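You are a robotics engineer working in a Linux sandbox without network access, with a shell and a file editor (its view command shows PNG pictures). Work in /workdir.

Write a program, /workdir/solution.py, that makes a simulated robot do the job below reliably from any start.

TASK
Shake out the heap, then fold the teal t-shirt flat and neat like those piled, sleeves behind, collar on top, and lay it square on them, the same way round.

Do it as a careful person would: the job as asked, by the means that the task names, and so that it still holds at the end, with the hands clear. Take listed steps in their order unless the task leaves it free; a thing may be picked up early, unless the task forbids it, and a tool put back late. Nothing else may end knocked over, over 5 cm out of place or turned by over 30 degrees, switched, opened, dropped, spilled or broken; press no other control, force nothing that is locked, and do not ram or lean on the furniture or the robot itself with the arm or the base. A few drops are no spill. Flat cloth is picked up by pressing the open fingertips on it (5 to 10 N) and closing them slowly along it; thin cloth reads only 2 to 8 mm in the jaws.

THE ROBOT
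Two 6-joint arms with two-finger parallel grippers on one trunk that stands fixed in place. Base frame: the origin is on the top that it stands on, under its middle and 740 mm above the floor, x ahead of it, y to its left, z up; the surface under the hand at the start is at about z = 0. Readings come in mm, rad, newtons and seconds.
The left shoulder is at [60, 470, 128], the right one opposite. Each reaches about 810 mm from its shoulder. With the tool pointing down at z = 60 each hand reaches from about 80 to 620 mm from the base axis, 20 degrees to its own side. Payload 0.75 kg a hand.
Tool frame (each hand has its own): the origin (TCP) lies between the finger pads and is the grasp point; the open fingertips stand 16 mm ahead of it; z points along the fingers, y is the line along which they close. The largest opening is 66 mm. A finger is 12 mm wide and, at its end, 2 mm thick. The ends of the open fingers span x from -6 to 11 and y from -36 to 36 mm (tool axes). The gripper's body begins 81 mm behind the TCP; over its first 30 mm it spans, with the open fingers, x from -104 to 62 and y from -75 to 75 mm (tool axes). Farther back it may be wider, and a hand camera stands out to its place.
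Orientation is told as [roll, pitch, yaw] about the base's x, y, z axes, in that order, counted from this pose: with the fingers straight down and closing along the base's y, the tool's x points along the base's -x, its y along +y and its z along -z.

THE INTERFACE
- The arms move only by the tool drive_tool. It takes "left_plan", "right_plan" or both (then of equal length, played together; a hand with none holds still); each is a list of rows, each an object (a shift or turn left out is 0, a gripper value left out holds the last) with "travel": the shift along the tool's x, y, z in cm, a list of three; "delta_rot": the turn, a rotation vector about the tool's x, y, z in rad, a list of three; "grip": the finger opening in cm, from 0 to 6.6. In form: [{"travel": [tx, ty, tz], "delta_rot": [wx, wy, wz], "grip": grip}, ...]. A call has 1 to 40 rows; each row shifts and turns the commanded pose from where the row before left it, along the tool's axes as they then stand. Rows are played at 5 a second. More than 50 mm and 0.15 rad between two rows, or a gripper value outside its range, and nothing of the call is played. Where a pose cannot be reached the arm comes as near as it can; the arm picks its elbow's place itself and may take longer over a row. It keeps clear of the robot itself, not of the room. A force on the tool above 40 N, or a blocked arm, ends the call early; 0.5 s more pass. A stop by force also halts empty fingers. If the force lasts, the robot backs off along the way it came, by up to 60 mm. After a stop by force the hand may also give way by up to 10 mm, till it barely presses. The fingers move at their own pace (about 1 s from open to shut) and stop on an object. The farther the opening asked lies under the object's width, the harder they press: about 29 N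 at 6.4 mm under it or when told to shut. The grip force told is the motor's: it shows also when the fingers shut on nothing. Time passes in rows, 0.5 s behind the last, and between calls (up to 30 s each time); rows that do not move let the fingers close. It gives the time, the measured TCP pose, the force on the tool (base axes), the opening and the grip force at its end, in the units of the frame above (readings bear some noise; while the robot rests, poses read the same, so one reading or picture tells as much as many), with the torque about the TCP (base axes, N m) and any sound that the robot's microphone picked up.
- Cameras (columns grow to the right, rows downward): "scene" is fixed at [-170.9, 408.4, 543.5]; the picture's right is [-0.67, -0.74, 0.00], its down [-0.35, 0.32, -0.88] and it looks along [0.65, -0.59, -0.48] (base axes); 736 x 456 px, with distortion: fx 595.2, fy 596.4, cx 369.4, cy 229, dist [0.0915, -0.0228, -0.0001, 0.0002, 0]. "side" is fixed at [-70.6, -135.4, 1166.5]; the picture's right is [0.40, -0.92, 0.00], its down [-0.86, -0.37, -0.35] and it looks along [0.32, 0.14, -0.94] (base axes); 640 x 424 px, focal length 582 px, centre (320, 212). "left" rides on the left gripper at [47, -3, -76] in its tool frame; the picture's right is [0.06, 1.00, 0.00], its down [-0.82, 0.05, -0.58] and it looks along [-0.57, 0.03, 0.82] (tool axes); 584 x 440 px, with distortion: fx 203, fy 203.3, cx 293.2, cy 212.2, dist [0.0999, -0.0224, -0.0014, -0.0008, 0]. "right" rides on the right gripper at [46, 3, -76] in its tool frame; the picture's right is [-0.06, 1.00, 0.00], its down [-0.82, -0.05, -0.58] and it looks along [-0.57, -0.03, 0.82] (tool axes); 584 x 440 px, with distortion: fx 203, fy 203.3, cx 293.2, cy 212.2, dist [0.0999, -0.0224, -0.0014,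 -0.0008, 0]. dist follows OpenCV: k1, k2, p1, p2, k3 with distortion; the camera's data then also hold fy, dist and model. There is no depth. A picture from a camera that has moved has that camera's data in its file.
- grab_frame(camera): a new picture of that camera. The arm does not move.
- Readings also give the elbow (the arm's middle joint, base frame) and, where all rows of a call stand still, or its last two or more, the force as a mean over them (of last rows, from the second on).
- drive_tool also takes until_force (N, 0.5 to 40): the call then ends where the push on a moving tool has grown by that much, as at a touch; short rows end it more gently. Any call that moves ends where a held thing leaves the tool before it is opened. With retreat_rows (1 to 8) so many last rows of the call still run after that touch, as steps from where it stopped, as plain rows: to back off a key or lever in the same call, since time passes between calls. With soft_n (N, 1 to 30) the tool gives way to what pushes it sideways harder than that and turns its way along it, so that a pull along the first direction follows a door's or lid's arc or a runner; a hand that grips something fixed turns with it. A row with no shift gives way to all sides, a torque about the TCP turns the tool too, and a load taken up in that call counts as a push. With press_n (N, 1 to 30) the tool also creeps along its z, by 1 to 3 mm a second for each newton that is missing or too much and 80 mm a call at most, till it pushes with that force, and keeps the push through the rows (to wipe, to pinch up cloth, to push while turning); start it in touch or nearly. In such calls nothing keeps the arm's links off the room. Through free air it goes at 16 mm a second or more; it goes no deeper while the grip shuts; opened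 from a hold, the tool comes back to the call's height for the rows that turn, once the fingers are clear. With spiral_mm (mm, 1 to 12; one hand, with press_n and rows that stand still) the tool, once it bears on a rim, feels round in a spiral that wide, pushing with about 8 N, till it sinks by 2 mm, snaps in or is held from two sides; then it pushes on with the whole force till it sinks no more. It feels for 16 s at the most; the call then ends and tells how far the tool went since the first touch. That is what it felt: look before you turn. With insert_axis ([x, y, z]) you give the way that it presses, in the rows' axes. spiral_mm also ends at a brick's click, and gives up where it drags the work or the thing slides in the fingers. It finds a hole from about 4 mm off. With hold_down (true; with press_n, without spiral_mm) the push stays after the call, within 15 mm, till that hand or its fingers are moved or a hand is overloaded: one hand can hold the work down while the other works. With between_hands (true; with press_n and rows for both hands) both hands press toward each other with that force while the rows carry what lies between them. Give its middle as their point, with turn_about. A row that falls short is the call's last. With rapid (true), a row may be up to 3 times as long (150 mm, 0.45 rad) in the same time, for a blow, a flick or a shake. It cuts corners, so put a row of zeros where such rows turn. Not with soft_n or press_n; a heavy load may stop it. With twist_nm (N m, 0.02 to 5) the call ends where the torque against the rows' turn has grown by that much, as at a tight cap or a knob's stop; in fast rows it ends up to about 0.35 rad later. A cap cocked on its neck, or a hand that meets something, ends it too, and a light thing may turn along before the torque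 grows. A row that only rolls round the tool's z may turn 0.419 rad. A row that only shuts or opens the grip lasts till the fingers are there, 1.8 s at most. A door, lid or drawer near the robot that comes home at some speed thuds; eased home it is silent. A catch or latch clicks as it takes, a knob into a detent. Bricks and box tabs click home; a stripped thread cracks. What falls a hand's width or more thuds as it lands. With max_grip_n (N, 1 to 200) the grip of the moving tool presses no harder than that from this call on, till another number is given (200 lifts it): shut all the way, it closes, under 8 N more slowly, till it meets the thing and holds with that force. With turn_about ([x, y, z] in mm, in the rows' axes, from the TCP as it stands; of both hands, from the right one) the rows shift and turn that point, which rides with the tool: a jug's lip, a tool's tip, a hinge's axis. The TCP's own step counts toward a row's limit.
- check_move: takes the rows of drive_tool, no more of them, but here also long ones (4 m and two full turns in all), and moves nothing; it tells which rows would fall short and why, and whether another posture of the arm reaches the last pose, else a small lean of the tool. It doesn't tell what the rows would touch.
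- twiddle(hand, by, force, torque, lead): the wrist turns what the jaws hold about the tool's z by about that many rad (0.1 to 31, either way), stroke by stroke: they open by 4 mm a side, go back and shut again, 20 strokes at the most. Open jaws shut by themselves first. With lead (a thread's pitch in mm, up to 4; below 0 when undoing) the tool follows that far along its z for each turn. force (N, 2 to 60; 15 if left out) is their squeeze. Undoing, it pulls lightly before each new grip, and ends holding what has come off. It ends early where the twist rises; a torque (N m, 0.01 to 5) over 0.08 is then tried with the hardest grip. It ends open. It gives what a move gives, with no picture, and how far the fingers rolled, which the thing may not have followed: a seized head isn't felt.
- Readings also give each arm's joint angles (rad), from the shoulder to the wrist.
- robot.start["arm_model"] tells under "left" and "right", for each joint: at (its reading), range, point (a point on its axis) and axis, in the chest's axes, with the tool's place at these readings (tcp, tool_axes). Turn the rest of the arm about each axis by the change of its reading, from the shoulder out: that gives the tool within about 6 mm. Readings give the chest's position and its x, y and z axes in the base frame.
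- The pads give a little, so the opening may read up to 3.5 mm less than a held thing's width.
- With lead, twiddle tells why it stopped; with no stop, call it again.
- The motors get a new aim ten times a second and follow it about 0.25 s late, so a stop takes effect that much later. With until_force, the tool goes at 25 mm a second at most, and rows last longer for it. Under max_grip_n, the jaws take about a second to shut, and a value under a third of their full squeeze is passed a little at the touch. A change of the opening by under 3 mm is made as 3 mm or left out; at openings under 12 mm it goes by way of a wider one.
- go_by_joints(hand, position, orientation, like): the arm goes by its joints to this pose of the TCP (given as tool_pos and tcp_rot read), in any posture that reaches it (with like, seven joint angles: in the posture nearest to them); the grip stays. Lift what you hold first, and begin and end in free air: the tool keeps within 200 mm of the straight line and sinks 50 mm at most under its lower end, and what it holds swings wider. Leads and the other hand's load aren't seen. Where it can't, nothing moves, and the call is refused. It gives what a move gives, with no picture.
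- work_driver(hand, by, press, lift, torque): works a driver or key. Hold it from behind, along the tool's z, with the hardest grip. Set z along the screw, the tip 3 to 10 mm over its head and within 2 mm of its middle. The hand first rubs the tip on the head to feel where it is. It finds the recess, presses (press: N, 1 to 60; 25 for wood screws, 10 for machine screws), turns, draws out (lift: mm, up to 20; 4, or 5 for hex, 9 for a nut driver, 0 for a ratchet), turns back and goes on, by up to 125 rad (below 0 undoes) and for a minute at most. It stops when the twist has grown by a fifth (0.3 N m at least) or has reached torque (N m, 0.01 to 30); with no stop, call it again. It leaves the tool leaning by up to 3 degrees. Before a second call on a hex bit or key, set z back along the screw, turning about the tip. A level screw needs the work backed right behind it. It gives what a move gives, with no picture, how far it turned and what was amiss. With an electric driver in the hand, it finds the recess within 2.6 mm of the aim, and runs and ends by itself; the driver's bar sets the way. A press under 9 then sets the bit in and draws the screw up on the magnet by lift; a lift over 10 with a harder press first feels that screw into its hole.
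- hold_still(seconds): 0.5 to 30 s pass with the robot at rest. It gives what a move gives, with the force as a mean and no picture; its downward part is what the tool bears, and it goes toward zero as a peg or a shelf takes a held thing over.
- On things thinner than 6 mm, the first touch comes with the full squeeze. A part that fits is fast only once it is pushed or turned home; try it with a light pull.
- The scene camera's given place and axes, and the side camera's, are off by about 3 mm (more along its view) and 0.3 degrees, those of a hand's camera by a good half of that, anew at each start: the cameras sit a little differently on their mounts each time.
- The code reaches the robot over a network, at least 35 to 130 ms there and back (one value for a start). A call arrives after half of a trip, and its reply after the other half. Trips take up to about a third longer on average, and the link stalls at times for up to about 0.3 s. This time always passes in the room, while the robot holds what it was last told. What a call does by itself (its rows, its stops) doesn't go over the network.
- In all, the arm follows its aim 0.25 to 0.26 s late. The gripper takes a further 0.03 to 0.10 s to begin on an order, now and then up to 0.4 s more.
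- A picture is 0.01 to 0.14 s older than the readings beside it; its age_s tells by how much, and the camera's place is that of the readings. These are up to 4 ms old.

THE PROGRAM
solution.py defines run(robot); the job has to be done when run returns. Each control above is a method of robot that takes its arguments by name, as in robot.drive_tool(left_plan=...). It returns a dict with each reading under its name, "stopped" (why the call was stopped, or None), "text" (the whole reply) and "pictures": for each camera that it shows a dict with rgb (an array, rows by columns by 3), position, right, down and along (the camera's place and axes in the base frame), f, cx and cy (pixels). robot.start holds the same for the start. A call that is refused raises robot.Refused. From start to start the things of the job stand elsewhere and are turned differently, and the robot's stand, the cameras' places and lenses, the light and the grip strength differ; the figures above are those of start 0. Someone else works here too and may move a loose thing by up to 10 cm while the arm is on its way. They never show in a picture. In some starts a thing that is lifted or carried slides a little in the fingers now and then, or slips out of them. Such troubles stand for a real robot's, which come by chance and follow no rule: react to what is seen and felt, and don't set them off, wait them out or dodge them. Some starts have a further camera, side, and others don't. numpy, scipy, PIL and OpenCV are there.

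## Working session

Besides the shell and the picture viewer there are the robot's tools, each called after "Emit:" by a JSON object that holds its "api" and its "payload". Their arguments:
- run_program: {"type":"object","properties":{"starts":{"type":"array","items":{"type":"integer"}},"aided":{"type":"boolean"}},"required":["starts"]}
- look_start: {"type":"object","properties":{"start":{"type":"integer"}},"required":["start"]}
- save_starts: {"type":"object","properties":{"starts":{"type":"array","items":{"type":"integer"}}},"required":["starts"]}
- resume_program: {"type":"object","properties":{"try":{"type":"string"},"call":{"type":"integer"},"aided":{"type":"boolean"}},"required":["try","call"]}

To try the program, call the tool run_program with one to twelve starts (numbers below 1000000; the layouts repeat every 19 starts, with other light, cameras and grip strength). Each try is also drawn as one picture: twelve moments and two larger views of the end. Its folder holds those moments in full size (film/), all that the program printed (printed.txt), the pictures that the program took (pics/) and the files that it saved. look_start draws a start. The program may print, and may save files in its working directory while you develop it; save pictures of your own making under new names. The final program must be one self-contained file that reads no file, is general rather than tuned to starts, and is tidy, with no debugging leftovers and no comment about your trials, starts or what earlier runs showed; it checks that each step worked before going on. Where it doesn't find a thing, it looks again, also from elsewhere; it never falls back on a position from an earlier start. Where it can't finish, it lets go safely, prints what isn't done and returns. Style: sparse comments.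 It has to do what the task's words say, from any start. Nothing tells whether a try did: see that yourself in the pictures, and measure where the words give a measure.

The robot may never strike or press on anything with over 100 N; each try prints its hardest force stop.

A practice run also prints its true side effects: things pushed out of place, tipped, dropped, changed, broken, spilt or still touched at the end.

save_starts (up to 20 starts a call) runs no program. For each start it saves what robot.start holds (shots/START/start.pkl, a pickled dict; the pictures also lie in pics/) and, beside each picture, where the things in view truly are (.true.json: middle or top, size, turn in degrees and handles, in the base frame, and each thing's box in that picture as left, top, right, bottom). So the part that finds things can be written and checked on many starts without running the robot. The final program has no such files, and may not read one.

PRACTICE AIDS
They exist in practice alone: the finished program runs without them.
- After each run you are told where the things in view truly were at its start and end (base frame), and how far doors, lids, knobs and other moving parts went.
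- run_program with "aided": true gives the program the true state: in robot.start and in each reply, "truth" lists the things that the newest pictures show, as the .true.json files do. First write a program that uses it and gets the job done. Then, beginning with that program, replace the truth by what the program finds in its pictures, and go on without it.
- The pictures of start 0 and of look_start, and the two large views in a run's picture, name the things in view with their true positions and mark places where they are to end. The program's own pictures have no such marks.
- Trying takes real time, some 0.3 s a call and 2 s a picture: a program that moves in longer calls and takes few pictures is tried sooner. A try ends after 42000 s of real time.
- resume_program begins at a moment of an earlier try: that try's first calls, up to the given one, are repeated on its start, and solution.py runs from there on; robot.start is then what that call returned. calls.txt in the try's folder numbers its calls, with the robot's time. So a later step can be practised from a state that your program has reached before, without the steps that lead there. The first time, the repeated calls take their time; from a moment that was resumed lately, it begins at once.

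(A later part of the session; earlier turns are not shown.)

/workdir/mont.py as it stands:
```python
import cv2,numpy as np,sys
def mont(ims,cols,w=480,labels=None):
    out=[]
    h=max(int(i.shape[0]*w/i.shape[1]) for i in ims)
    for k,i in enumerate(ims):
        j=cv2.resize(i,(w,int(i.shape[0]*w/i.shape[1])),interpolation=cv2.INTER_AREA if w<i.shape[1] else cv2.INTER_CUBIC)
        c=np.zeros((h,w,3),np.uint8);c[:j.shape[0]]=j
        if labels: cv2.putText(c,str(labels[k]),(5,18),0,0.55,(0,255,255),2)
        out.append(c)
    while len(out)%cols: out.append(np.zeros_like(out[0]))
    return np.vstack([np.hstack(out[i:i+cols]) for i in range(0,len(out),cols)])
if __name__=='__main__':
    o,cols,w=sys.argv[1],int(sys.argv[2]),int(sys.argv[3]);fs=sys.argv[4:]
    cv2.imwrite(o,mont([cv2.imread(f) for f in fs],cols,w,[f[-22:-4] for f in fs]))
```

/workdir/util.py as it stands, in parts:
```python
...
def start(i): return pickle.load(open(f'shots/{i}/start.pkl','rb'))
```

```bash
cd /workdir; cat runs/003_start4/printed.txt | cut -c1-420 | head -60; cat runs/003_start4/calls.txt | cut -c1-200; ls runs/003_start4/*
```

```text
['Refused', 'start']
[{'name': 'teal t-shirt', 'centre': [248.0, -155.0, 32.0], 'corners': [[245.0, -282.0, 8.0], [322.0, -235.0, 2.0], [223.0, -35.0, 3.0], [176.0, -68.0, 4.0]], 'top_z': 111.0, 'own_corners': [[174.0, -127.0, 1.0], [244.0, -149.0, 1.0], [254.0, -265.0, 1.0], [229.0, -62.0, 1.0]], 'lies_open': 0.2, 'neck': [316.0, -209.0, 5.0]}, {'name': 'folded teal t-shirt', 'centre': [301.0, -481.0, 31.0], 'size': [189.0, 229.0, 21.0]
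above 1.5 2.6 [246.9, -159.3, 195.3] [-0.014, 0.012, 0.794] [-4.5, -7.3, -2.1] 66.1 0.2 None []
     {'name': 'teal t-shirt', 'centre': [248.0, -155.0, 32.0], 'corners': [[245.0, -282.0, 8.0], [322.0, -235.0, 2.0], [223.0, -35.0, 3.0], [176.0, -68.0, 4.0]], 'top_z': 111.0, 'own_corners': [[174.0, -127.0, 1.0], [244.0, -149.0, 1.0], [254.0, -265.0, 1.0], [229.0, -62.0, 1.0]], 'lies_open': 0.2, 'neck': [316.0, -209.0, 5.0]}
time: 2.6
left_tool_pos: [395.1, 470.5, 203.1]
left_tcp_rot: [-0.002, 0.014, 0.0]
left_wrist_force: [3.1, -1.0, 2.8]
left_wrist_torque: [0.08, 0.27, 0.03]
left_opening: 66.1
left_grasp_force: 0.0
left_joint angles: [-0.002, -0.066, 0.0, 1.731, 0.002, 1.491, -0.003]
left_elbow: [100.1, 470.0, 431.0]
right_tool_pos: [246.9, -159.3, 195.3]
right_tcp_rot: [-0.014, 0.012, 0.794]
right_wrist_force: [-4.5, -7.3, -2.1]
right_wrist_torque: [-0.3, 0.18, -0.06]
right_opening: 66.1
right_grasp_force: 0.2
right_joint angles: [1.035, 0.026, 0.0, 1.649, -0.01, 1.482, 0.241]
right_elbow: [93.9, -411.9, 426.1]
right joints allow a turn about the tool's z of: [2.793, -3.142]
chest position: [0.1, -0.1, 128.0]
chest axes: [[1.0, 0.0, 0.0], [0.0, 1.0, 0.0], [0.0, 0.0, 1.0]]
[ 248. -155.  200.]
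zero 2.0 3.4 [247.7, -158.4, 195.8] [-0.014, 0.008, 0.799] [-3.2, -5.9, -2.1] 66.1 0.0 None []
     {'name': 'teal t-shirt', 'centre': [248.0, -155.0, 32.0], 'corners': [[245.0, -282.0, 8.0], [322.0, -235.0, 2.0], [223.0, -35.0, 3.0], [176.0, -68.0, 4.0]], 'top_z': 111.0, 'own_corners': [[174.0, -127.0, 1.0], [244.0, -149.0, 1.0], [254.0, -265.0, 1.0], [229.0, -62.0, 1.0]], 'lies_open': 0.2, 'neck': [316.0, -209.0, 5.0]}
zero 2.4 4.2 [247.7, -158.3, 195.8] [-0.014, 0.007, 0.799] [-4.0, -5.6, -1.1] 66.1 0.0 None []
     {'name': 'teal t-shirt', 'centre': [248.0, -155.0, 32.0], 'corners': [[245.0, -282.0, 8.0], [322.0, -235.0, 2.0], [223.0, -35.0, 3.0], [176.0, -68.0, 4.0]], 'top_z': 111.0, 'own_corners': [[174.0, -127.0, 1.0], [244.0, -149.0, 1.0], [254.0, -265.0, 1.0], [229.0, -62.0, 1.0]], 'lies_open': 0.2, 'neck': [316.0, -209.0, 5.0]}
down 4.7 5.4 [249.2, -156.0, 82.8] [-0.011, -0.002, 0.803] [0.3, 1.2, 3.7] 66.1 0.0 None []
     {'name': 'teal t-shirt', 'centre': [248.0, -155.0, 30.0], 'corners': [[245.0, -282.0, 8.0], [322.0, -235.0, 2.0], [223.0, -35.0, 3.0], [176.0, -68.0, 4.0]], 'top_z': 99.0, 'own_corners': [[174.0, -127.0, 1.0], [244.0, -149.0, 1.0], [254.0, -265.0, 1.0], [229.0, -62.0, 1.0]], 'lies_open': 0.2, 'neck': [316.0, -209.0, 5.0]}
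shut 19.6 7.6 [249.6, -156.7, 79.6] [-0.009, 0.0, 0.803] [-2.6, -4.2, 1.5] 3.6 27.6 None []
     {'name': 'teal t-shirt', 'centre': [248.0, -156.0, 30.0], 'corners': [[245.0, -282.0, 8.0], [322.0, -235.0, 2.0], [223.0, -35.0, 3.0], [176.0, -68.0, 4.0]], 'top_z': 104.0, 'own_corners': [[174.0, -128.0, 2.0], [244.0, -149.0, 1.0], [254.0, -265.0, 1.0], [229.0, -62.0, 1.0]], 'lies_open': 0.2, 'neck': [316.0, -209.0, 5.0]}
up 33.1 9.6 [247.6, -155.1, 325.0] [-0.01, 0.005, 0.8] [-4.6, -9.9, -7.3] 3.6 27.5 None []
     {'name': 'teal t-shirt', 'centre': [250.0, -153.0, 196.0], 'corners': [[197.0, -258.0, 227.0], [353.0, -163.0, 152.0], [247.0, -63.0, 97.0], [158.0, -185.0, 224.0]], 'top_z': 345.0, 'own_corners': [[200.0, -204.0, 155.0], [236.0, -153.0, 125.0], [319.0, -150.0, 66.0], [188.0, -179.0, 63.0]], 'lies_open': 0.14, 'neck': [296.0, -102.0, 101.0]}
time: 9.6
left_tool_pos: [395.0, 470.6, 203.0]
left_tcp_rot: [-0.002, 0.014, 0.0]
left_wrist_force: [2.3, -0.9, 1.0]
left_wrist_torque: [0.11, 0.2, 0.05]
left_opening: 66.1
left_grasp_force: 0.0
left_joint angles: [-0.003, -0.066, 0.0, 1.733, 0.002, 1.491, -0.003]
left_elbow: [98.9, 469.9, 431.1]
right_tool_pos: [247.6, -155.1, 325.0]
right_tcp_rot: [-0.01, 0.005, 0.8]
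right_wrist_force: [-4.6, -9.9, -7.3]
right_wrist_torque: [0.11, -0.2, 0.0]
right_opening: 3.6
right_grasp_force: 27.5
right_joint angles: [1.038, 0.091, 0.0, 1.129, -0.009, 1.93, 0.236]
right_elbow: [104.0, -394.9, 421.0]
right joints allow a turn about the tool's z of: [2.793, -3.142]
chest position: [0.1, -0.1, 128.0]
chest axes: [[1.0, 0.0, 0.0], [0.0, 1.0, 0.0], [0.0, 0.0, 1.0]]
up 53.7 12.4 [295.5, -45.4, 592.8] [-0.063, -1.375, 1.061] [-5.1, -9.8, -12.7] 3.6 27.1 None []
     {'name': 'teal t-shirt', 'centre': [325.0, -27.0, 480.0], 'corners': [[345.0, -110.0, 430.0], [404.0, -25.0, 399.0], [333.0, 74.0, 395.0], [239.0, -49.0, 458.0]], 'top_z': 617.0, 'own_corners': [[311.0, -39.0, 415.0], [336.0, 27.0, 424.0], [336.0, -56.0, 351.0], [284.0, 10.0, 353.0]], 'lies_open': 0.12, 'neck': [387.0, -34.0, 401.0]}
time: 12.4
left_tool_pos: [395.0, 470.6, 202.9]
left_tcp_rot: [-0.002, 0.014, 0.0]
1 2.6 s drive_tool
2 3.4 s drive_tool
3 4.2 s drive_tool
4 5.4 s drive_tool
5 7.6 s drive_tool
6 9.6 s drive_tool
7 12.4 s drive_tool
8 12.4 s grab_frame
runs/003_start4/calls.txt
runs/003_start4/film.png
runs/003_start4/printed.txt
runs/003_start4/solution.py

runs/003_start4/film:
00_0s.png
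01_0s.png
02_5s.png
03_5s.png
04_5s.png
05_5s.png
06_12s.png
07_12s.png
08_12s.png
09_12s.png
10_12s.png
11_12s.png

runs/003_start4/pics:
000_left.json
000_left.png
000_right.json
000_right.png
000_scene.json
000_scene.png
000_side.json
000_side.png
010_side.json
010_side.png
```

View /workdir/runs/003_start4/film.png

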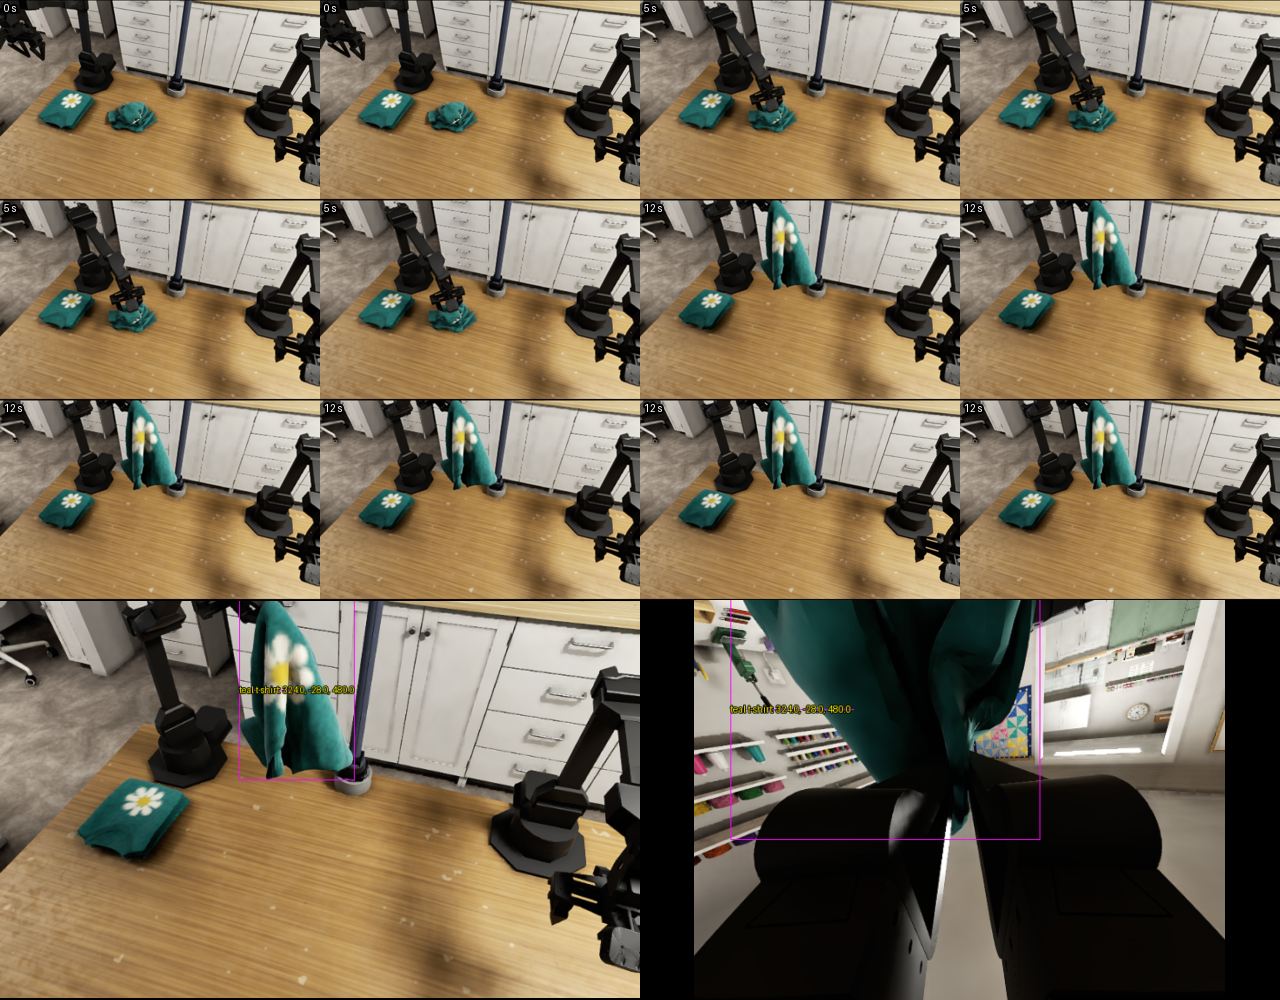

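```bash
cd /workdir; mkdir -p src; cat > src/motion.py <<'E'
import cv2
import numpy as np
from scipy.spatial.transform import Rotation as Rot

FINGERS_DOWN = np.diag([-1.0, 1.0, -1.0])
TIP = 16.0
OPEN = 66.0


def unit(v):
    v = np.asarray(v, float)
    return v / max(np.linalg.norm(v), 1e-9)


def heading(angle):
    return np.array([np.cos(angle), np.sin(angle)])


def bearing(v):
    return float(np.arctan2(v[1], v[0]))


def wrap(angle):
    return (angle + np.pi) % (2 * np.pi) - np.pi


def perp(v):
    return np.array([-v[1], v[0]])


def at(xy, z):
    return np.array([xy[0], xy[1], z], float)


def tool_axes(yaw, lean=(0.0, 0.0)):
    """Fingers down, turned by yaw, then swung toward the level vector lean by its length."""
    swing = Rot.from_rotvec([lean[1], -lean[0], 0.0])
    return (swing * Rot.from_rotvec([0.0, 0.0, yaw])).as_matrix() @ FINGERS_DOWN


class Arm:
    """One arm's geometry and commanded state. Places are those of the fingertips."""

    def __init__(self, name, start):
        self.name = name
        model = start["arm_model"][name]
        points = np.array(model["point"])
        self.shoulder = points[1] + start["chest position"]
        self.upper = np.linalg.norm(points[3] - points[1])
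        self.fore = np.linalg.norm(points[5] - points[3])
        self.hand = np.linalg.norm(model["tcp"] - points[5]) + TIP
        self.read(start)
        self.tip, self.axes = self.seen_tip.copy(), self.seen_axes.copy()
        self.yaw, self.lean = start[name + "_tcp_rot"][2], np.zeros(2)
        self.grip = OPEN

    def read(self, reply):
        self.seen_axes = Rot.from_euler("xyz", reply[self.name + "_tcp_rot"]).as_matrix() @ FINGERS_DOWN
        self.seen_tip = reply[self.name + "_tool_pos"] + TIP * self.seen_axes[:, 2]
        self.opening = reply[self.name + "_opening"]
        self.force = np.array(reply[self.name + "_wrist_force"])
        self.elbow = np.array(reply[self.name + "_elbow"])

    def azimuth(self, place):
        return bearing(np.asarray(place)[:2] - self.shoulder[:2])

    def strain(self, tip, axes):
        """Above zero where the pose is out of comfortable reach."""
        d = tip - self.hand * axes[:, 2] - self.shoulder
        span, out = np.linalg.norm(d), np.hypot(d[0], d[1])
        over = (span - (self.upper + self.fore - 22)) / 100
        if over > 0:
            return over
        rise = np.arctan2(out, d[2]) - np.arccos((self.upper**2 + span**2 - self.fore**2) / (2 * self.upper * span))
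        elbow = at(unit(d[:2]) * np.sin(rise), np.cos(rise)) * self.upper
        bend = np.arccos(np.clip(unit(d - elbow) @ axes[:, 2], -1, 1))
        return max(over, bend - 2.05, (110 - span) / 100)

    def reach(self, tip, yaw, lean):
        """Tool axes, leaning outward no more than the reach demands."""
        out = heading(self.azimuth(tip))
        low, high = 0.0, 2.0
        if self.strain(tip, tool_axes(yaw, lean)) <= 0:
            return tool_axes(yaw, lean)
        for _ in range(12):
            mid = (low + high) / 2
            if self.strain(tip, tool_axes(yaw, lean + mid * out)) > 0:
                low = mid
            else:
                high = mid
        return tool_axes(yaw, lean + high * out)

    def yaw_closing(self, direction, place, prefer=0.0):
        """The yaw that closes along direction, nearest to the wrist's middle plus prefer."""
        middle = self.azimuth(place) + prefer
        return middle + wrap(2 * (bearing(direction) - np.pi / 2 - middle)) / 2


class Mover:
    def __init__(self, robot):
        self.robot = robot
        self.left, self.right = Arm("left", robot.start), Arm("right", robot.start)
        self.arms = (self.left, self.right)

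    def note(self, reply):
        self.reply = reply
        for arm in self.arms:
            arm.read(reply)

    def go(self, paths, speed=220.0, **options):
        """Play paths together: for each arm a list of steps, dicts of tip, yaw, lean, grip, rows or speed."""
        limit = (145.0, 0.43) if options.get("rapid") else (49.0, 0.145)
        plans = {arm: [] for arm in paths}
        for k in range(max(map(len, paths.values()))):
            steps = {arm: path[k] if k < len(path) else {} for arm, path in paths.items()}
            count = max(step.get("rows", 1) for step in steps.values())
            for arm, step in steps.items():
                way = np.linalg.norm(step.get("tip", arm.tip) - arm.tip)
                count = max(count, int(np.ceil(way / min(step.get("speed", speed) / 5, limit[0]))))
            while True:
                legs = {arm: self.leg(arm, step, count) for arm, step in steps.items()}
                worst = max(np.linalg.norm(row["delta_rot"]) / limit[1] for rows, _ in legs.values() for row in rows)
                worst = max([worst] + [np.linalg.norm(row["travel"]) * 10 / (limit[0] + 0.5) for rows, _ in legs.values() for row in rows])
                if worst <= 1:
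                    break
                count = max(count + 1, int(count * min(worst, 2)))
            for arm, (rows, state) in legs.items():
                plans[arm] += rows
                arm.tip, arm.axes, arm.yaw, arm.lean, arm.grip = state
        total = len(next(iter(plans.values())))
        size = int(np.ceil(total / np.ceil(total / 40)))
        for first in range(0, total, size):
            self.note(self.robot.drive_tool(
                **{arm.name + "_plan": rows[first:first + size] for arm, rows in plans.items()}, **options))
            if self.reply["stopped"]:
                break
        if self.reply["stopped"] or "press_n" in options:
            for arm in paths:
                arm.tip = arm.seen_tip.copy()
                if self.reply["stopped"]:
                    arm.axes = arm.seen_axes.copy()
        return not self.reply["stopped"]

    @staticmethod
    def leg(arm, step, count):
        tip, yaw = np.asarray(step.get("tip", arm.tip), float), step.get("yaw", arm.yaw)
        lean, grip = np.asarray(step.get("lean", arm.lean), float), step.get("grip", arm.grip)
        rows, last_axes = [], arm.axes
        last = arm.tip - TIP * last_axes[:, 2]
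        slip = Rot.from_matrix(arm.reach(arm.tip, arm.yaw, arm.lean).T @ arm.axes).as_rotvec()
        for t in np.arange(1, count + 1) / count:
            place = arm.tip + t * (tip - arm.tip)
            axes = arm.reach(place, arm.yaw + t * (yaw - arm.yaw), arm.lean + t * (lean - arm.lean))
            axes = axes @ Rot.from_rotvec((1 - t) * slip).as_matrix()
            tcp = place - TIP * axes[:, 2]
            rows.append({"travel": (last_axes.T @ (tcp - last) / 10).tolist(),
                         "delta_rot": Rot.from_matrix(last_axes.T @ axes).as_rotvec().tolist(),
                         "grip": float(np.clip(arm.grip + t * (grip - arm.grip), 0, OPEN)) / 10})
            last, last_axes = tcp, axes
        return rows, (tip, last_axes, yaw, lean, grip)

E
cat > src/dbg.py <<'E'

import time, pickle
T0=time.time()
np.set_printoptions(precision=1,suppress=True,linewidth=200)
def truth(m):
    r=getattr(m,'reply',m.robot.start)
    t=[t for t in r.get('truth',[]) if t['name']=='teal t-shirt']
    return t[0] if t else None
def show(m,tag,arms=None):
    r=m.reply
    print(f"[{tag}] real {time.time()-T0:.0f} t {r['time']} stop {r['stopped']}")
    for a in arms or m.arms:
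        print('   ',a.name,'cmd',a.tip,'err',a.seen_tip-a.tip,'ang',np.degrees(Rot.from_matrix(a.seen_axes@a.axes.T).as_rotvec()),'F',a.force,'open',a.opening)
    t=truth(m)
    if t: print('    corners',np.array(t['own_corners']).astype(int).tolist(),'neck',t['neck'],'open',t['lies_open'],'top',t['top_z'])
def snap(m,tag,cams=('side','scene')):
    for c in cams:
        p=m.robot.grab_frame(camera=c)['pictures'][c]
        cv2.imwrite(f'{tag}_{c}.png',p['rgb'][...,::-1])
        import json
        json.dump({k:(np.asarray(v).tolist()) for k,v in p.items() if k!='rgb'},open(f'{tag}_{c}.json','w'))
E
cat > src/e2.py <<'E'

def run(robot):
    m=Mover(robot);L,R=m.arms
    t=truth(m);c=np.array(t['centre'][:2]);oc=np.array(t['own_corners'])[:,:2]
    a,b=oc[2],oc[3]
    if a[1]<b[1]:a,b=b,a
    pts={L:a,R:b};d=unit(a-b)
    m.go({x:[dict(tip=at(p,120),yaw=x.yaw_closing(perp(d),p),lean=unit(c-p)*.35,grip=40)] for x,p in pts.items()});show(m,'hover')
    snap(m,'a',('side','left','right'))
    m.go({x:[dict(tip=at(p,15))] for x,p in pts.items()});show(m,'low')
    m.go({x:[dict(rows=5)] for x in pts},press_n=7);show(m,'press');print(m.reply['text'][:300])
    snap(m,'b',('left','right'))
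    m.go({x:[dict(grip=0,rows=6),dict(rows=2)] for x in pts},press_n=7);show(m,'shut')
    m.go({x:[dict(tip=at(p,100))] for x,p in pts.items()});show(m,'lift')
    snap(m,'c',('side','scene','left','right'))
    m.go({x:[dict(tip=np.array([250,s*170,470.]),yaw=-s*np.pi/2)] for x,s in ((L,1),(R,-1))});show(m,'high')
    snap(m,'d',('side','scene','left','right'))
    for w in (190,205):
        m.go({x:[dict(tip=np.array([250,s*w,470.]))] for x,s in ((L,1),(R,-1))});show(m,'wide')
    snap(m,'e',('side','scene'))
E
cat src/motion.py src/dbg.py src/e2.py > solution.py
```

```text
(no output)
```

Emit:
{"api": "run_program", "payload": {"starts": [10,29], "aided": true}}

```text
start 10: the program ran to its end; ended at 22 s after 23 calls; force stops 0; side effects: daisy tee is still touched; picture: runs/004_start10/film.png
truly, at the start (base frame, mm): teal t-shirt middle [248.0, 14.0, 32.0], its own corners (two of the hem, then the upper outer ends) [[325.0, -2.0, 1.0], [253.0, 8.0, 1.0], [225.0, 122.0, 1.0], [282.0, -74.0, 1.0]], the middle of its top edge [172.0, 57.0, 5.0], 20% lying open; folded teal t-shirt middle [359.0, 337.0, 31.0], turned 98.0 degrees; folded teal t-shirt middle [359.0, 329.0, 10.0], turned 95.0 degrees
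truly, at the end (base frame, mm): teal t-shirt middle [256.0, -30.0, 366.0], its own corners (two of the hem, then the upper outer ends) [[266.0, -182.0, 185.0], [270.0, 110.0, 174.0], [254.0, 204.0, 452.0], [251.0, -212.0, 455.0]], the middle of its top edge [249.0, -19.0, 344.0], 14% lying open
, -74, 1]] neck [172.0, 57.0, 5.0] open 0.2 top 111.0
[press] real 15 t 6.3 stop None
    left cmd [230.1 116.9  10.9] err [0. 0. 0.] ang [-0.8 -0.7  0.4] F [-4.   6.9 13.2] open 40.1
    right cmd [282.6 -67.    9.8] err [0. 0. 0.] ang [ 0.6 -0.7 -0.3] F [-0.5 -1.8  7.5] open 40.1
    corners [[326, -2, 1], [253, 8, 1], [225, 120, 1], [282, -73, 1]] neck [172.0, 57.0, 5.0] open 0.2 top 111.0
time: 6.3
left_tool_pos: [228.7, 122.5, 25.8]
left_tcp_rot: [-0.019, -0.365, -1.278]
left_wrist_force: [-4.0, 6.9, 13.2]
left_mean force: [-1.28, 1.97, 7.98]
left_wrist_torque: [0.29, 0.35, -0.25]
left_opening: 40.1
left_grasp_force: 0.5
left_joint angles: [1.072, 0.131, 0.0, 2.194, 0.204, 0.473, -0
[shut] real 104 t 15.2 stop None
    left cmd [227.9 113.7  10.9] err [0. 0. 0.] ang [-1.  -0.7 -0.4] F [-3.4  6.4 10.1] open 2.4
    right cmd [282.1 -62.9   9.7] err [0. 0. 0.] ang [ 1.3 -0.8 -0.2] F [-2.8 -6.  10.5] open 6.0
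    corners [[325, -3, 1], [253, 8, 1], [230, 116, 7], [282, -67, 10]] neck [172.0, 57.0, 5.0] open 0.19 top 111.0
[lift] real 118 t 16.9 stop None
    left cmd [225. 122. 100.] err [ -1.8   7.6 -16.2] ang [0.9 0.1 0.1] F [ 1.3 -1.7 -8.3] open 2.4
    right cmd [282. -74. 100.] err [ -3.5  -7.2 -19.8] ang [-1.   0.6  0.1] F [ 0.8  1.6 -6.3] open 3.6
    corners [[325, -4, 2], [253, 21, 1], [228, 132, 79], [280, -86, 80]] neck [174.0, 46.0, 4.0] open 0.21 top 108.0
[high] real 148 t 20.5 stop None
    left cmd [250. 170. 470.] err [ -2.9   4.7 -17.5] ang [1.4 0.7 0.5] F [ 0.4 -1.2 -6. ] open 2.4
    right cmd [ 250. -170.  470.] err [ -3.3  -3.4 -17.1] ang [-0.6  0.2  0.5] F [3.3 3.4 3.8] open 3.4
    corners [[260, -194, 181], [261, 106, 154], [253, 171, 448], [251, -177, 451]] neck [226.0, -8.0, 317.0] open 0.18 top 463.0
[wide] real 158 t 21.5 stop None
    left cmd [250. 190. 470.] err [ -2.    4.2 -11.8] ang [-0.2 -0.   0.2] F [ 6.3 -9.2 14.6] open 2.4
    right cmd [ 250. -190.  470.] err [ -1.2  -1.6 -17.1] ang [-0.3  0.4  0. ] F [ 0.   2.1 -7.5] open 3.4
    corners [[263, -184, 179], [263, 115, 165], [254, 191, 454], [253, -196, 451]] neck [255.0, -14.0, 330.0] open 0.16 top 465.0
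[wide] real 163 t 22.3 stop None
    left cmd [250. 205. 470.] err [ -1.3   2.5 -13.9] ang [0.  0.2 0.3] F [ 4.4 -7.4  7.3] open 2.4
    right cmd [ 250. -205.  470.] err [ -2.6  -2.8 -13.4] ang [ 0.4 -0.4  0.1] F [4.2 5.2 6.2] open 3.4
    corners [[262, -182, 184], [266, 111, 173], [254, 204, 452], [252, -212, 456]] neck [246.0, -19.0, 344.0] open 0.14 top 467.0

start 29: the program ran to its end; ended at 20 s after 23 calls; force stops 0; side effects: daisy tee is still touched; picture: runs/004_start29/film.png
truly, at the start (base frame, mm): teal t-shirt middle [248.0, 14.0, 32.0], its own corners (two of the hem, then the upper outer ends) [[325.0, -2.0, 1.0], [253.0, 8.0, 1.0], [225.0, 122.0, 1.0], [282.0, -74.0, 1.0]], the middle of its top edge [172.0, 57.0, 5.0], 20% lying open; folded teal t-shirt middle [359.0, 337.0, 31.0], turned 98.0 degrees; folded teal t-shirt middle [359.0, 329.0, 10.0], turned 95.0 degrees
truly, at the end (base frame, mm): teal t-shirt middle [257.0, 0.0, 337.0], its own corners (two of the hem, then the upper outer ends) [[256.0, -139.0, 138.0], [267.0, 162.0, 154.0], [256.0, 202.0, 457.0], [252.0, -210.0, 454.0]], the middle of its top edge [214.0, 6.0, 337.0], 19% lying open
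-74, 1]] neck [172.0, 57.0, 5.0] open 0.2 top 111.0
[press] real 15 t 7.0 stop None
    left cmd [228.5 116.7  11.1] err [0. 0. 0.] ang [-0.7 -0.5  0.3] F [-3.2  5.7 12.4] open 40.4
    right cmd [283.4 -68.5   9.3] err [0. 0. 0.] ang [ 0.8 -0.6 -0.3] F [-2.3 -5.1  9.4] open 38.8
    corners [[326, -2, 1], [253, 8, 1], [225, 120, 1], [282, -72, 1]] neck [172.0, 56.0, 5.0] open 0.2 top 111.0
time: 7.0
left_tool_pos: [227.2, 122.2, 26.1]
left_tcp_rot: [-0.022, -0.363, -1.279]
left_wrist_force: [-3.2, 5.7, 12.4]
left_mean force: [-1.57, 2.15, 7.8]
left_wrist_torque: [0.28, 0.37, -0.19]
left_opening: 40.4
left_grasp_force: 0.4
left_joint angles: [1.073, 0.131, 0.0, 2.194, 0.209, 0.475, -0.
[shut] real 53 t 11.7 stop None
    left cmd [227.7 113.   10.8] err [0. 0. 0.] ang [-1.1 -0.8 -0.2] F [-5.4  5.2  9.7] open 2.6
    right cmd [283.3 -64.7   9.5] err [0. 0. 0.] ang [ 1.4 -1.  -0.2] F [-2.3 -4.7  9.7] open 3.2
    corners [[326, -2, 1], [253, 8, 1], [230, 113, 7], [282, -67, 9]] neck [172.0, 57.0, 5.0] open 0.19 top 111.0
[lift] real 64 t 12.9 stop None
    left cmd [225. 122. 100.] err [ -1.4   7.4 -17.6] ang [ 1.2  0.5 -0.3] F [ 0.5 -1.4 -7.7] open 2.6
    right cmd [282. -74. 100.] err [ -6.7  -4.8 -22.7] ang [-1.   0.5  0.5] F [-0.2  1.3 -8.2] open 3.2
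    corners [[326, -2, 2], [252, 21, 1], [229, 130, 79], [277, -82, 77]] neck [172.0, 55.0, 4.0] open 0.21 top 108.0
[high] real 97 t 17.1 stop None
    left cmd [250. 170. 470.] err [ -1.    2.7 -10.6] ang [0.8 0.1 0.2] F [ 5.  -7.6 11.3] open 2.6
    right cmd [ 250. -170.  470.] err [ -3.   -4.8 -16.4] ang [-0.6  0.3  0.4] F [4.1 4.8 5.9] open 3.2
    corners [[249, -143, 129], [265, 155, 148], [255, 168, 456], [252, -177, 452]] neck [184.0, 17.0, 322.0] open 0.24 top 464.0
[wide] real 110 t 18.6 stop None
    left cmd [250. 190. 470.] err [  0.7   1.7 -10.3] ang [ 0.2 -0.1  0.3] F [ 5.9 -9.3 13.3] open 2.6
    right cmd [ 250. -190.  470.] err [ -2.4  -2.8 -16.5] ang [-0.4  0.4  0.1] F [ 1.7  2.3 -4.1] open 3.2
    corners [[252, -141, 132], [260, 162, 148], [257, 187, 456], [252, -195, 452]] neck [201.0, 12.0, 328.0] open 0.22 top 464.0
[wide] real 116 t 19.5 stop None
    left cmd [250. 205. 470.] err [  0.6   1.5 -10.2] ang [-0.  -0.   0.5] F [ 6.5 -8.9 14.3] open 2.6
    right cmd [ 250. -205.  470.] err [ -2.6  -2.6 -15.4] ang [-0.1  0.5 -0. ] F [ 2.2  3.5 -2.1] open 3.2
    corners [[263, -139, 137], [267, 163, 153], [256, 202, 456], [252, -210, 453]] neck [213.0, 6.0, 337.0] open 0.19 top 464.0
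```

```bash
cd /workdir; ls runs; cat runs/*start10/printed.txt
```

```text
003_start4
004_start10
004_start29
[hover] real 2 t 3.4 stop None
    left cmd [225. 122. 120.] err [ 2.7 -0.7  0.1] ang [0.5 0.  0.2] F [ 5.5 -8.5  1.9] open 40.1
    right cmd [282. -74. 120.] err [-0.4  0.4 -4.9] ang [-0.9  0.2  0.1] F [ 9.4 11.9  0.8] open 40.1
    corners [[325, -2, 1], [253, 8, 1], [225, 122, 1], [282, -74, 1]] neck [172.0, 57.0, 5.0] open 0.2 top 111.0
[low] real 6 t 4.7 stop None
    left cmd [225. 122.  15.] err [ 3.  -1.2  5.9] ang [-0.3 -0.6  0. ] F [ 0.1 -1.7  4.6] open 40.1
    right cmd [282. -74.  15.] err [1.  2.4 8. ] ang [ 0.4 -0.7 -0.1] F [1.8 0.3 4.6] open 40.1
    corners [[326, -2, 1], [253, 8, 1], [225, 121, 1], [282, -74, 1]] neck [172.0, 57.0, 5.0] open 0.2 top 111.0
[press] real 15 t 6.3 stop None
    left cmd [230.1 116.9  10.9] err [0. 0. 0.] ang [-0.8 -0.7  0.4] F [-4.   6.9 13.2] open 40.1
    right cmd [282.6 -67.    9.8] err [0. 0. 0.] ang [ 0.6 -0.7 -0.3] F [-0.5 -1.8  7.5] open 40.1
    corners [[326, -2, 1], [253, 8, 1], [225, 120, 1], [282, -73, 1]] neck [172.0, 57.0, 5.0] open 0.2 top 111.0
time: 6.3
left_tool_pos: [228.7, 122.5, 25.8]
left_tcp_rot: [-0.019, -0.365, -1.278]
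left_wrist_force: [-4.0, 6.9, 13.2]
left_mean force: [-1.28, 1.97, 7.98]
left_wrist_torque: [0.29, 0.35, -0.25]
left_opening: 40.1
left_grasp_force: 0.5
left_joint angles: [1.072, 0.131, 0.0, 2.194, 0.204, 0.473, -0
[shut] real 104 t 15.2 stop None
    left cmd [227.9 113.7  10.9] err [0. 0. 0.] ang [-1.  -0.7 -0.4] F [-3.4  6.4 10.1] open 2.4
    right cmd [282.1 -62.9   9.7] err [0. 0. 0.] ang [ 1.3 -0.8 -0.2] F [-2.8 -6.  10.5] open 6.0
    corners [[325, -3, 1], [253, 8, 1], [230, 116, 7], [282, -67, 10]] neck [172.0, 57.0, 5.0] open 0.19 top 111.0
[lift] real 118 t 16.9 stop None
    left cmd [225. 122. 100.] err [ -1.8   7.6 -16.2] ang [0.9 0.1 0.1] F [ 1.3 -1.7 -8.3] open 2.4
    right cmd [282. -74. 100.] err [ -3.5  -7.2 -19.8] ang [-1.   0.6  0.1] F [ 0.8  1.6 -6.3] open 3.6
    corners [[325, -4, 2], [253, 21, 1], [228, 132, 79], [280, -86, 80]] neck [174.0, 46.0, 4.0] open 0.21 top 108.0
[high] real 148 t 20.5 stop None
    left cmd [250. 170. 470.] err [ -2.9   4.7 -17.5] ang [1.4 0.7 0.5] F [ 0.4 -1.2 -6. ] open 2.4
    right cmd [ 250. -170.  470.] err [ -3.3  -3.4 -17.1] ang [-0.6  0.2  0.5] F [3.3 3.4 3.8] open 3.4
    corners [[260, -194, 181], [261, 106, 154], [253, 171, 448], [251, -177, 451]] neck [226.0, -8.0, 317.0] open 0.18 top 463.0
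[wide] real 158 t 21.5 stop None
    left cmd [250. 190. 470.] err [ -2.    4.2 -11.8] ang [-0.2 -0.   0.2] F [ 6.3 -9.2 14.6] open 2.4
    right cmd [ 250. -190.  470.] err [ -1.2  -1.6 -17.1] ang [-0.3  0.4  0. ] F [ 0.   2.1 -7.5] open 3.4
    corners [[263, -184, 179], [263, 115, 165], [254, 191, 454], [253, -196, 451]] neck [255.0, -14.0, 330.0] open 0.16 top 465.0
[wide] real 163 t 22.3 stop None
    left cmd [250. 205. 470.] err [ -1.3   2.5 -13.9] ang [0.  0.2 0.3] F [ 4.4 -7.4  7.3] open 2.4
    right cmd [ 250. -205.  470.] err [ -2.6  -2.8 -13.4] ang [ 0.4 -0.4  0.1] F [4.2 5.2 6.2] open 3.4
    corners [[262, -182, 184], [266, 111, 173], [254, 204, 452], [252, -212, 456]] neck [246.0, -19.0, 344.0] open 0.14 top 467.0
```

```bash
cd /workdir; ls runs/004_start10; cd runs; python3 ../mont.py ../v/a.png 4 480 004_start10/{a_left,b_left,b_right,c_right,c_side,c_scene,e_side,e_scene}.png 004_start29/{d_side,d_scene,d_left,e_scene}.png
```

```text
a_left.json
a_left.png
a_right.json
a_right.png
a_side.json
a_side.png
b_left.json
b_left.png
b_right.json
b_right.png
c_left.json
c_left.png
c_right.json
c_right.png
c_scene.json
c_scene.png
c_side.json
c_side.png
calls.txt
d_left.json
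d_left.png
d_right.json
d_right.png
d_scene.json
d_scene.png
d_side.json
d_side.png
e_scene.json
e_scene.png
e_side.json
e_side.png
film
film.png
pics
printed.txt
solution.py
```

View /workdir/v/a.png

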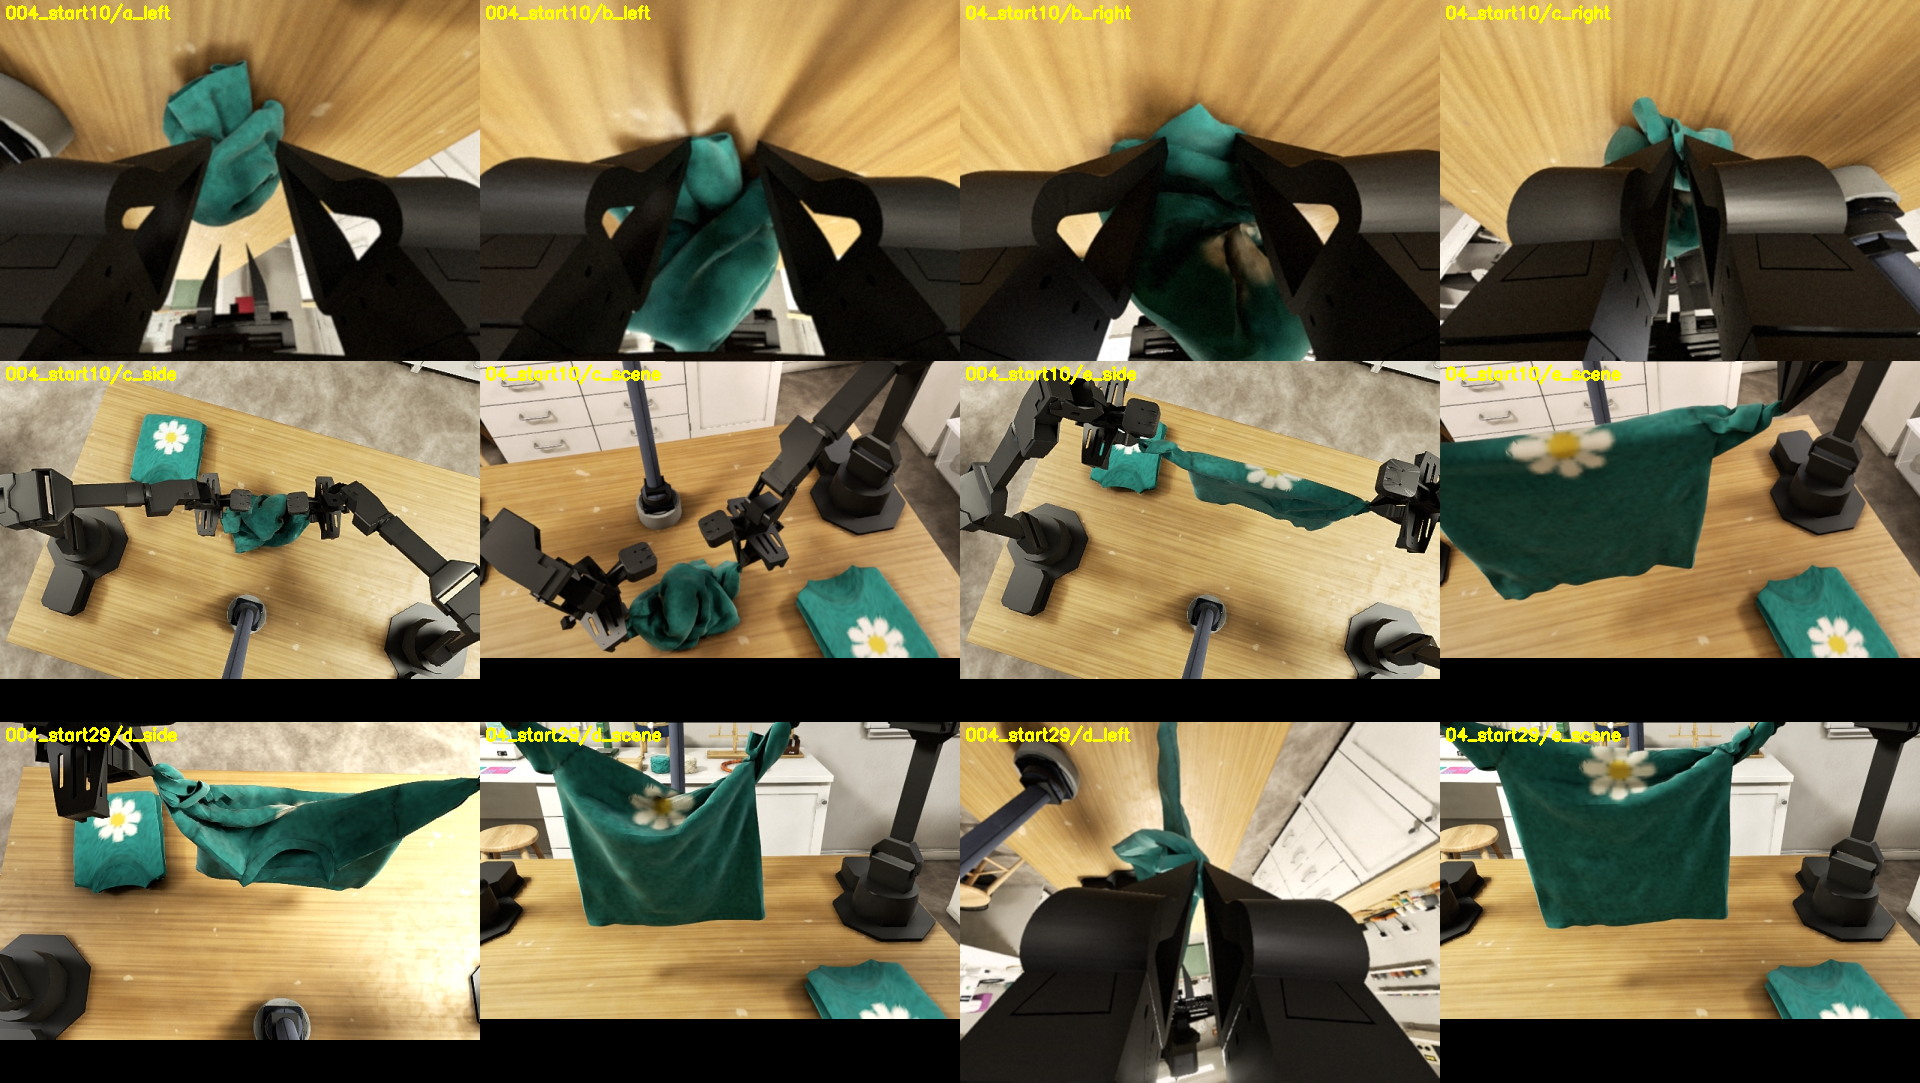

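```bash
cd /workdir; python3 - <<'E'
s=open('src/motion.py').read()
s=s.replace('''        self.tip, self.axes = self.seen_tip.copy(), self.seen_axes.copy()
        self.yaw, self.lean = start[name + "_tcp_rot"][2], np.zeros(2)
        self.grip = OPEN
''','''        self.tip, self.axes = self.seen_tip.copy(), self.seen_axes.copy()
        self.lean = unit(self.axes[:2, 2]) * np.arccos(np.clip(-self.axes[2, 2], -1, 1))
        turn = tool_axes(0.0, self.lean).T @ self.axes
        middle = self.azimuth(self.tip)
        self.yaw = middle + wrap(np.arctan2(turn[0, 1], turn[0, 0]) - middle)
        self.grip = self.opening if self.opening > 12 else 0.0
''')
open('src/motion.py','w').write(s)
E
cat >> src/dbg.py <<'E'
def pinch(m,spec,z=-6,hover=60,tag=None):
    m.go({a:[dict(tip=at(p,hover),yaw=a.yaw_closing(d,p),lean=np.array(l,float),grip=g)] for a,(p,d,l,g) in spec.items()})
    m.go({a:[dict(tip=at(p,20)),dict(tip=at(p,z),speed=70)] for a,(p,d,l,g) in spec.items()});show(m,'pressed',list(spec))
    if tag: snap(m,tag+'0',[a.name for a in spec])
    m.go({a:[dict(grip=0,rows=6),dict(rows=1)] for a in spec});show(m,'shut',list(spec))
    if tag: snap(m,tag+'1',[a.name for a in spec])
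def park(m):
    m.go({a:[dict(tip=at(a.tip,max(a.tip[2],110))),dict(tip=np.array([330,a.shoulder[1]*.95,280.]),yaw=0,lean=np.zeros(2),grip=66)] for a in m.arms})
E
cat > src/e3.py <<'E'

def run(robot):
    m=Mover(robot);L,R=m.arms
    two=lambda pts,w,**k:{x:[dict(tip=np.array([px,s*w,pz],float),lean=np.zeros(2),**k) for px,pz in pts] for x,s in ((L,1),(R,-1))}
    m.go(two([(440,340),(420,270),(330,170),(220,80),(150,35)],205));show(m,'laid')
    m.go({a:[dict(grip=50,rows=3)] for a in m.arms})
    park(m);show(m,'park');snap(m,'a')
    oc=np.array(truth(m)['own_corners'])[:,:2];a,b=oc[0],oc[1]
    if a[1]<b[1]:a,b=b,a
    d=unit(a-b);n=perp(d)
    pinch(m,{L:(a-d*8+n*14,d,(0,0),40),R:(b+d*8+n*14,d,(0,0),40)},tag='p')
    m.go(two([(350,100),(300,300),(300,490)],138));show(m,'up');snap(m,'b')
    m.go(two([(360,470),(240,470),(360,470),(300,490)],138),speed=600,rapid=True);show(m,'shaken');snap(m,'c')
    m.go(two([(490,430),(470,380),(400,290),(250,150),(130,60),(90,30)],138));show(m,'laid')
    m.go({a:[dict(grip=50,rows=3)] for a in m.arms})
    park(m);show(m,'park');snap(m,'d')
E
cat src/motion.py src/dbg.py src/e3.py > solution.py; tail -3 runs/004_start29/calls.txt
```

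```text
21 19.5 s drive_tool
22 19.6 s grab_frame
23 19.8 s grab_frame
```

Emit:
{"api": "resume_program", "payload": {"try": "004_start29", "call": 21, "aided": true}}

```text
start 29: the program ran to its end; ended at 59 s after 23 calls; force stops 0; side effects: none; picture: runs/005_start29/film.png
truly, at the start (base frame, mm): teal t-shirt middle [248.0, 14.0, 32.0], its own corners (two of the hem, then the upper outer ends) [[325.0, -2.0, 1.0], [253.0, 8.0, 1.0], [225.0, 122.0, 1.0], [282.0, -74.0, 1.0]], the middle of its top edge [172.0, 57.0, 5.0], 20% lying open; folded teal t-shirt middle [359.0, 337.0, 31.0], turned 98.0 degrees; folded teal t-shirt middle [359.0, 329.0, 10.0], turned 95.0 degrees
truly, at the end (base frame, mm): teal t-shirt middle [255.0, -20.0, 7.0], its own corners (two of the hem, then the upper outer ends) [[104.0, -141.0, 31.0], [114.0, 120.0, 12.0], [348.0, 202.0, 9.0], [312.0, -202.0, 14.0]], the middle of its top edge [456.0, -25.0, 4.0], 81% lying open; folded teal t-shirt middle [359.0, 337.0, 31.0], turned 98.0 degrees; folded teal t-shirt middle [359.0, 329.0, 10.0], turned 95.0 degrees
left cmd [330.  446.5 280. ] err [-3.1  2.6  1. ] ang [-0.5  0.3 -1. ] F [-8.4  1.  -7.5] open 66.0
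    right cmd [ 330.  -446.5  280. ] err [-3.1 -3.4  1. ] ang [ 1.  -0.5  0.6] F [-6.3 -0.5 -7. ] open 64.8
    corners [[463, -129, 10], [453, 164, 2], [173, 225, 8], [164, -215, 18]] neck [265.0, -4.0, 1.0] open 0.7 top 29.0
[pressed] real 169 t 33.6 stop None
    left cmd [439.3 155.5  -6. ] err [-0.1 -1.4 11.7] ang [-0.6 -0.3 -0.8] F [-0.4  0.9  9. ] open 39.8
    right cmd [ 448.7 -121.5   -6. ] err [ 4.2  1.6 12.6] ang [ 0.7 -0.8  0.1] F [1.4 1.1 5.3] open 39.6
    corners [[462, -126, 6], [454, 163, 2], [173, 225, 8], [164, -215, 18]] neck [265.0, -4.0, 1.0] open 0.7 top 29.0
[shut] real 230 t 42.0 stop None
    left cmd [439.3 155.5  -6. ] err [-0.6 -3.9 10.6] ang [-0.7 -0.8 -0.6] F [ 0.8 -1.8  7.5] open 2.2
    right cmd [ 448.7 -121.5   -6. ] err [ 2.1  3.8 10.3] ang [ 0.8 -0.7  0.3] F [-2.1 -0.3  4.5] open 6.2
    corners [[460, -119, 7], [448, 158, 1], [173, 225, 8], [165, -215, 18]] neck [265.0, -4.0, 1.0] open 0.68 top 29.0
[up] real 260 t 46.2 stop None
    left cmd [300. 138. 490.] err [-1.3 -3.1 -7.5] ang [ 1.5  0.8 -0.7] F [ 0.2 -1.8 -6.3] open 2.2
    right cmd [ 300. -138.  490.] err [-1.8  0.1  0.5] ang [-0.3 -0.3  0.2] F [ 7.1 11.4 17.6] open 3.6
    corners [[308, -141, 492], [311, 135, 476], [306, 122, 149], [303, -199, 187]] neck [278.0, -27.0, 78.0] open 0.16 top 506.0
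[shaken] real 272 t 47.9 stop None
    left cmd [300. 138. 490.] err [-0.3 -3.8 -5.3] ang [ 1.2  0.5 -0.6] F [ 0.9 -1.4 -6.5] open 2.2
    right cmd [ 300. -138.  490.] err [ 2.4  5.  -2.9] ang [-0.2 -0.3  0.1] F [1.9 3.5 0.1] open 3.6
    corners [[312, -136, 489], [312, 134, 478], [323, 135, 154], [316, -190, 182]] neck [304.0, -23.0, 74.0] open 0.14 top 503.0
[laid] real 308 t 53.2 stop None
    left cmd [ 90. 138.  30.] err [-1.8  0.2  6.1] ang [-0.7 -0.4 -0.3] F [ 0.2 -4.   4.3] open 2.2
    right cmd [  90. -138.   30.] err [4.7 1.6 5.6] ang [ 1.1 -1.  -0.2] F [0.2 3.7 5.2] open 3.6
    corners [[109, -137, 39], [106, 146, 30], [350, 201, 8], [312, -202, 13]] neck [456.0, -26.0, 5.0] open 0.8 top 56.0
[park] real 322 t 58.4 stop None
    left cmd [330.  446.5 280. ] err [-2.5  2.9 -0.3] ang [-0.3  0.2 -0.4] F [-7.6  1.1 -8.5] open 64.8
    right cmd [ 330.  -446.5  280. ] err [-5.4 -0.9  2.6] ang [ 1.1 -0.3  0. ] F [-7.4  0.1 -7.6] open 65.6
    corners [[104, -141, 31], [114, 120, 12], [348, 202, 9], [312, -202, 14]] neck [456.0, -25.0, 4.0] open 0.81 top 49.0
```

```bash
cd /workdir/runs; python3 ../mont.py ../v/a.png 4 480 005_start29/{a_side,p0_left,p1_left,p0_right,p1_right,b_scene,c_scene,c_side,d_side,d_scene}.png; cat 005_start29/calls.txt | tr '\n' ';'
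```

```text
1 3.7 s drive_tool;2 3.9 s grab_frame;3 4.0 s grab_frame;4 4.1 s grab_frame;5 5.4 s drive_tool;6 7.0 s drive_tool;7 7.1 s grab_frame;8 7.2 s grab_frame;9 11.7 s drive_tool;10 12.9 s drive_tool;11 13.0 s grab_frame;12 13.2 s grab_frame;13 13.3 s grab_frame;14 13.4 s grab_frame;15 17.1 s drive_tool;16 17.2 s grab_frame;17 17.4 s grab_frame;18 17.5 s grab_frame;19 17.6 s grab_frame;20 18.6 s drive_tool;21 19.5 s drive_tool;22 23.9 s drive_tool;23 25.8 s drive_tool;24 29.0 s drive_tool;25 29.1 s grab_frame;26 29.3 s grab_frame;27 32.4 s drive_tool;28 33.6 s drive_tool;29 33.8 s grab_frame;30 33.9 s grab_frame;31 42.0 s drive_tool;32 42.1 s grab_frame;33 42.2 s grab_frame;34 46.2 s drive_tool;35 46.3 s grab_frame;36 46.4 s grab_frame;37 47.9 s drive_tool;38 48.0 s grab_frame;39 48.1 s grab_frame;40 53.2 s drive_tool;41 55.0 s drive_tool;42 58.4 s drive_tool;43 58.6 s grab_frame;44 58.8 s grab_frame;
```

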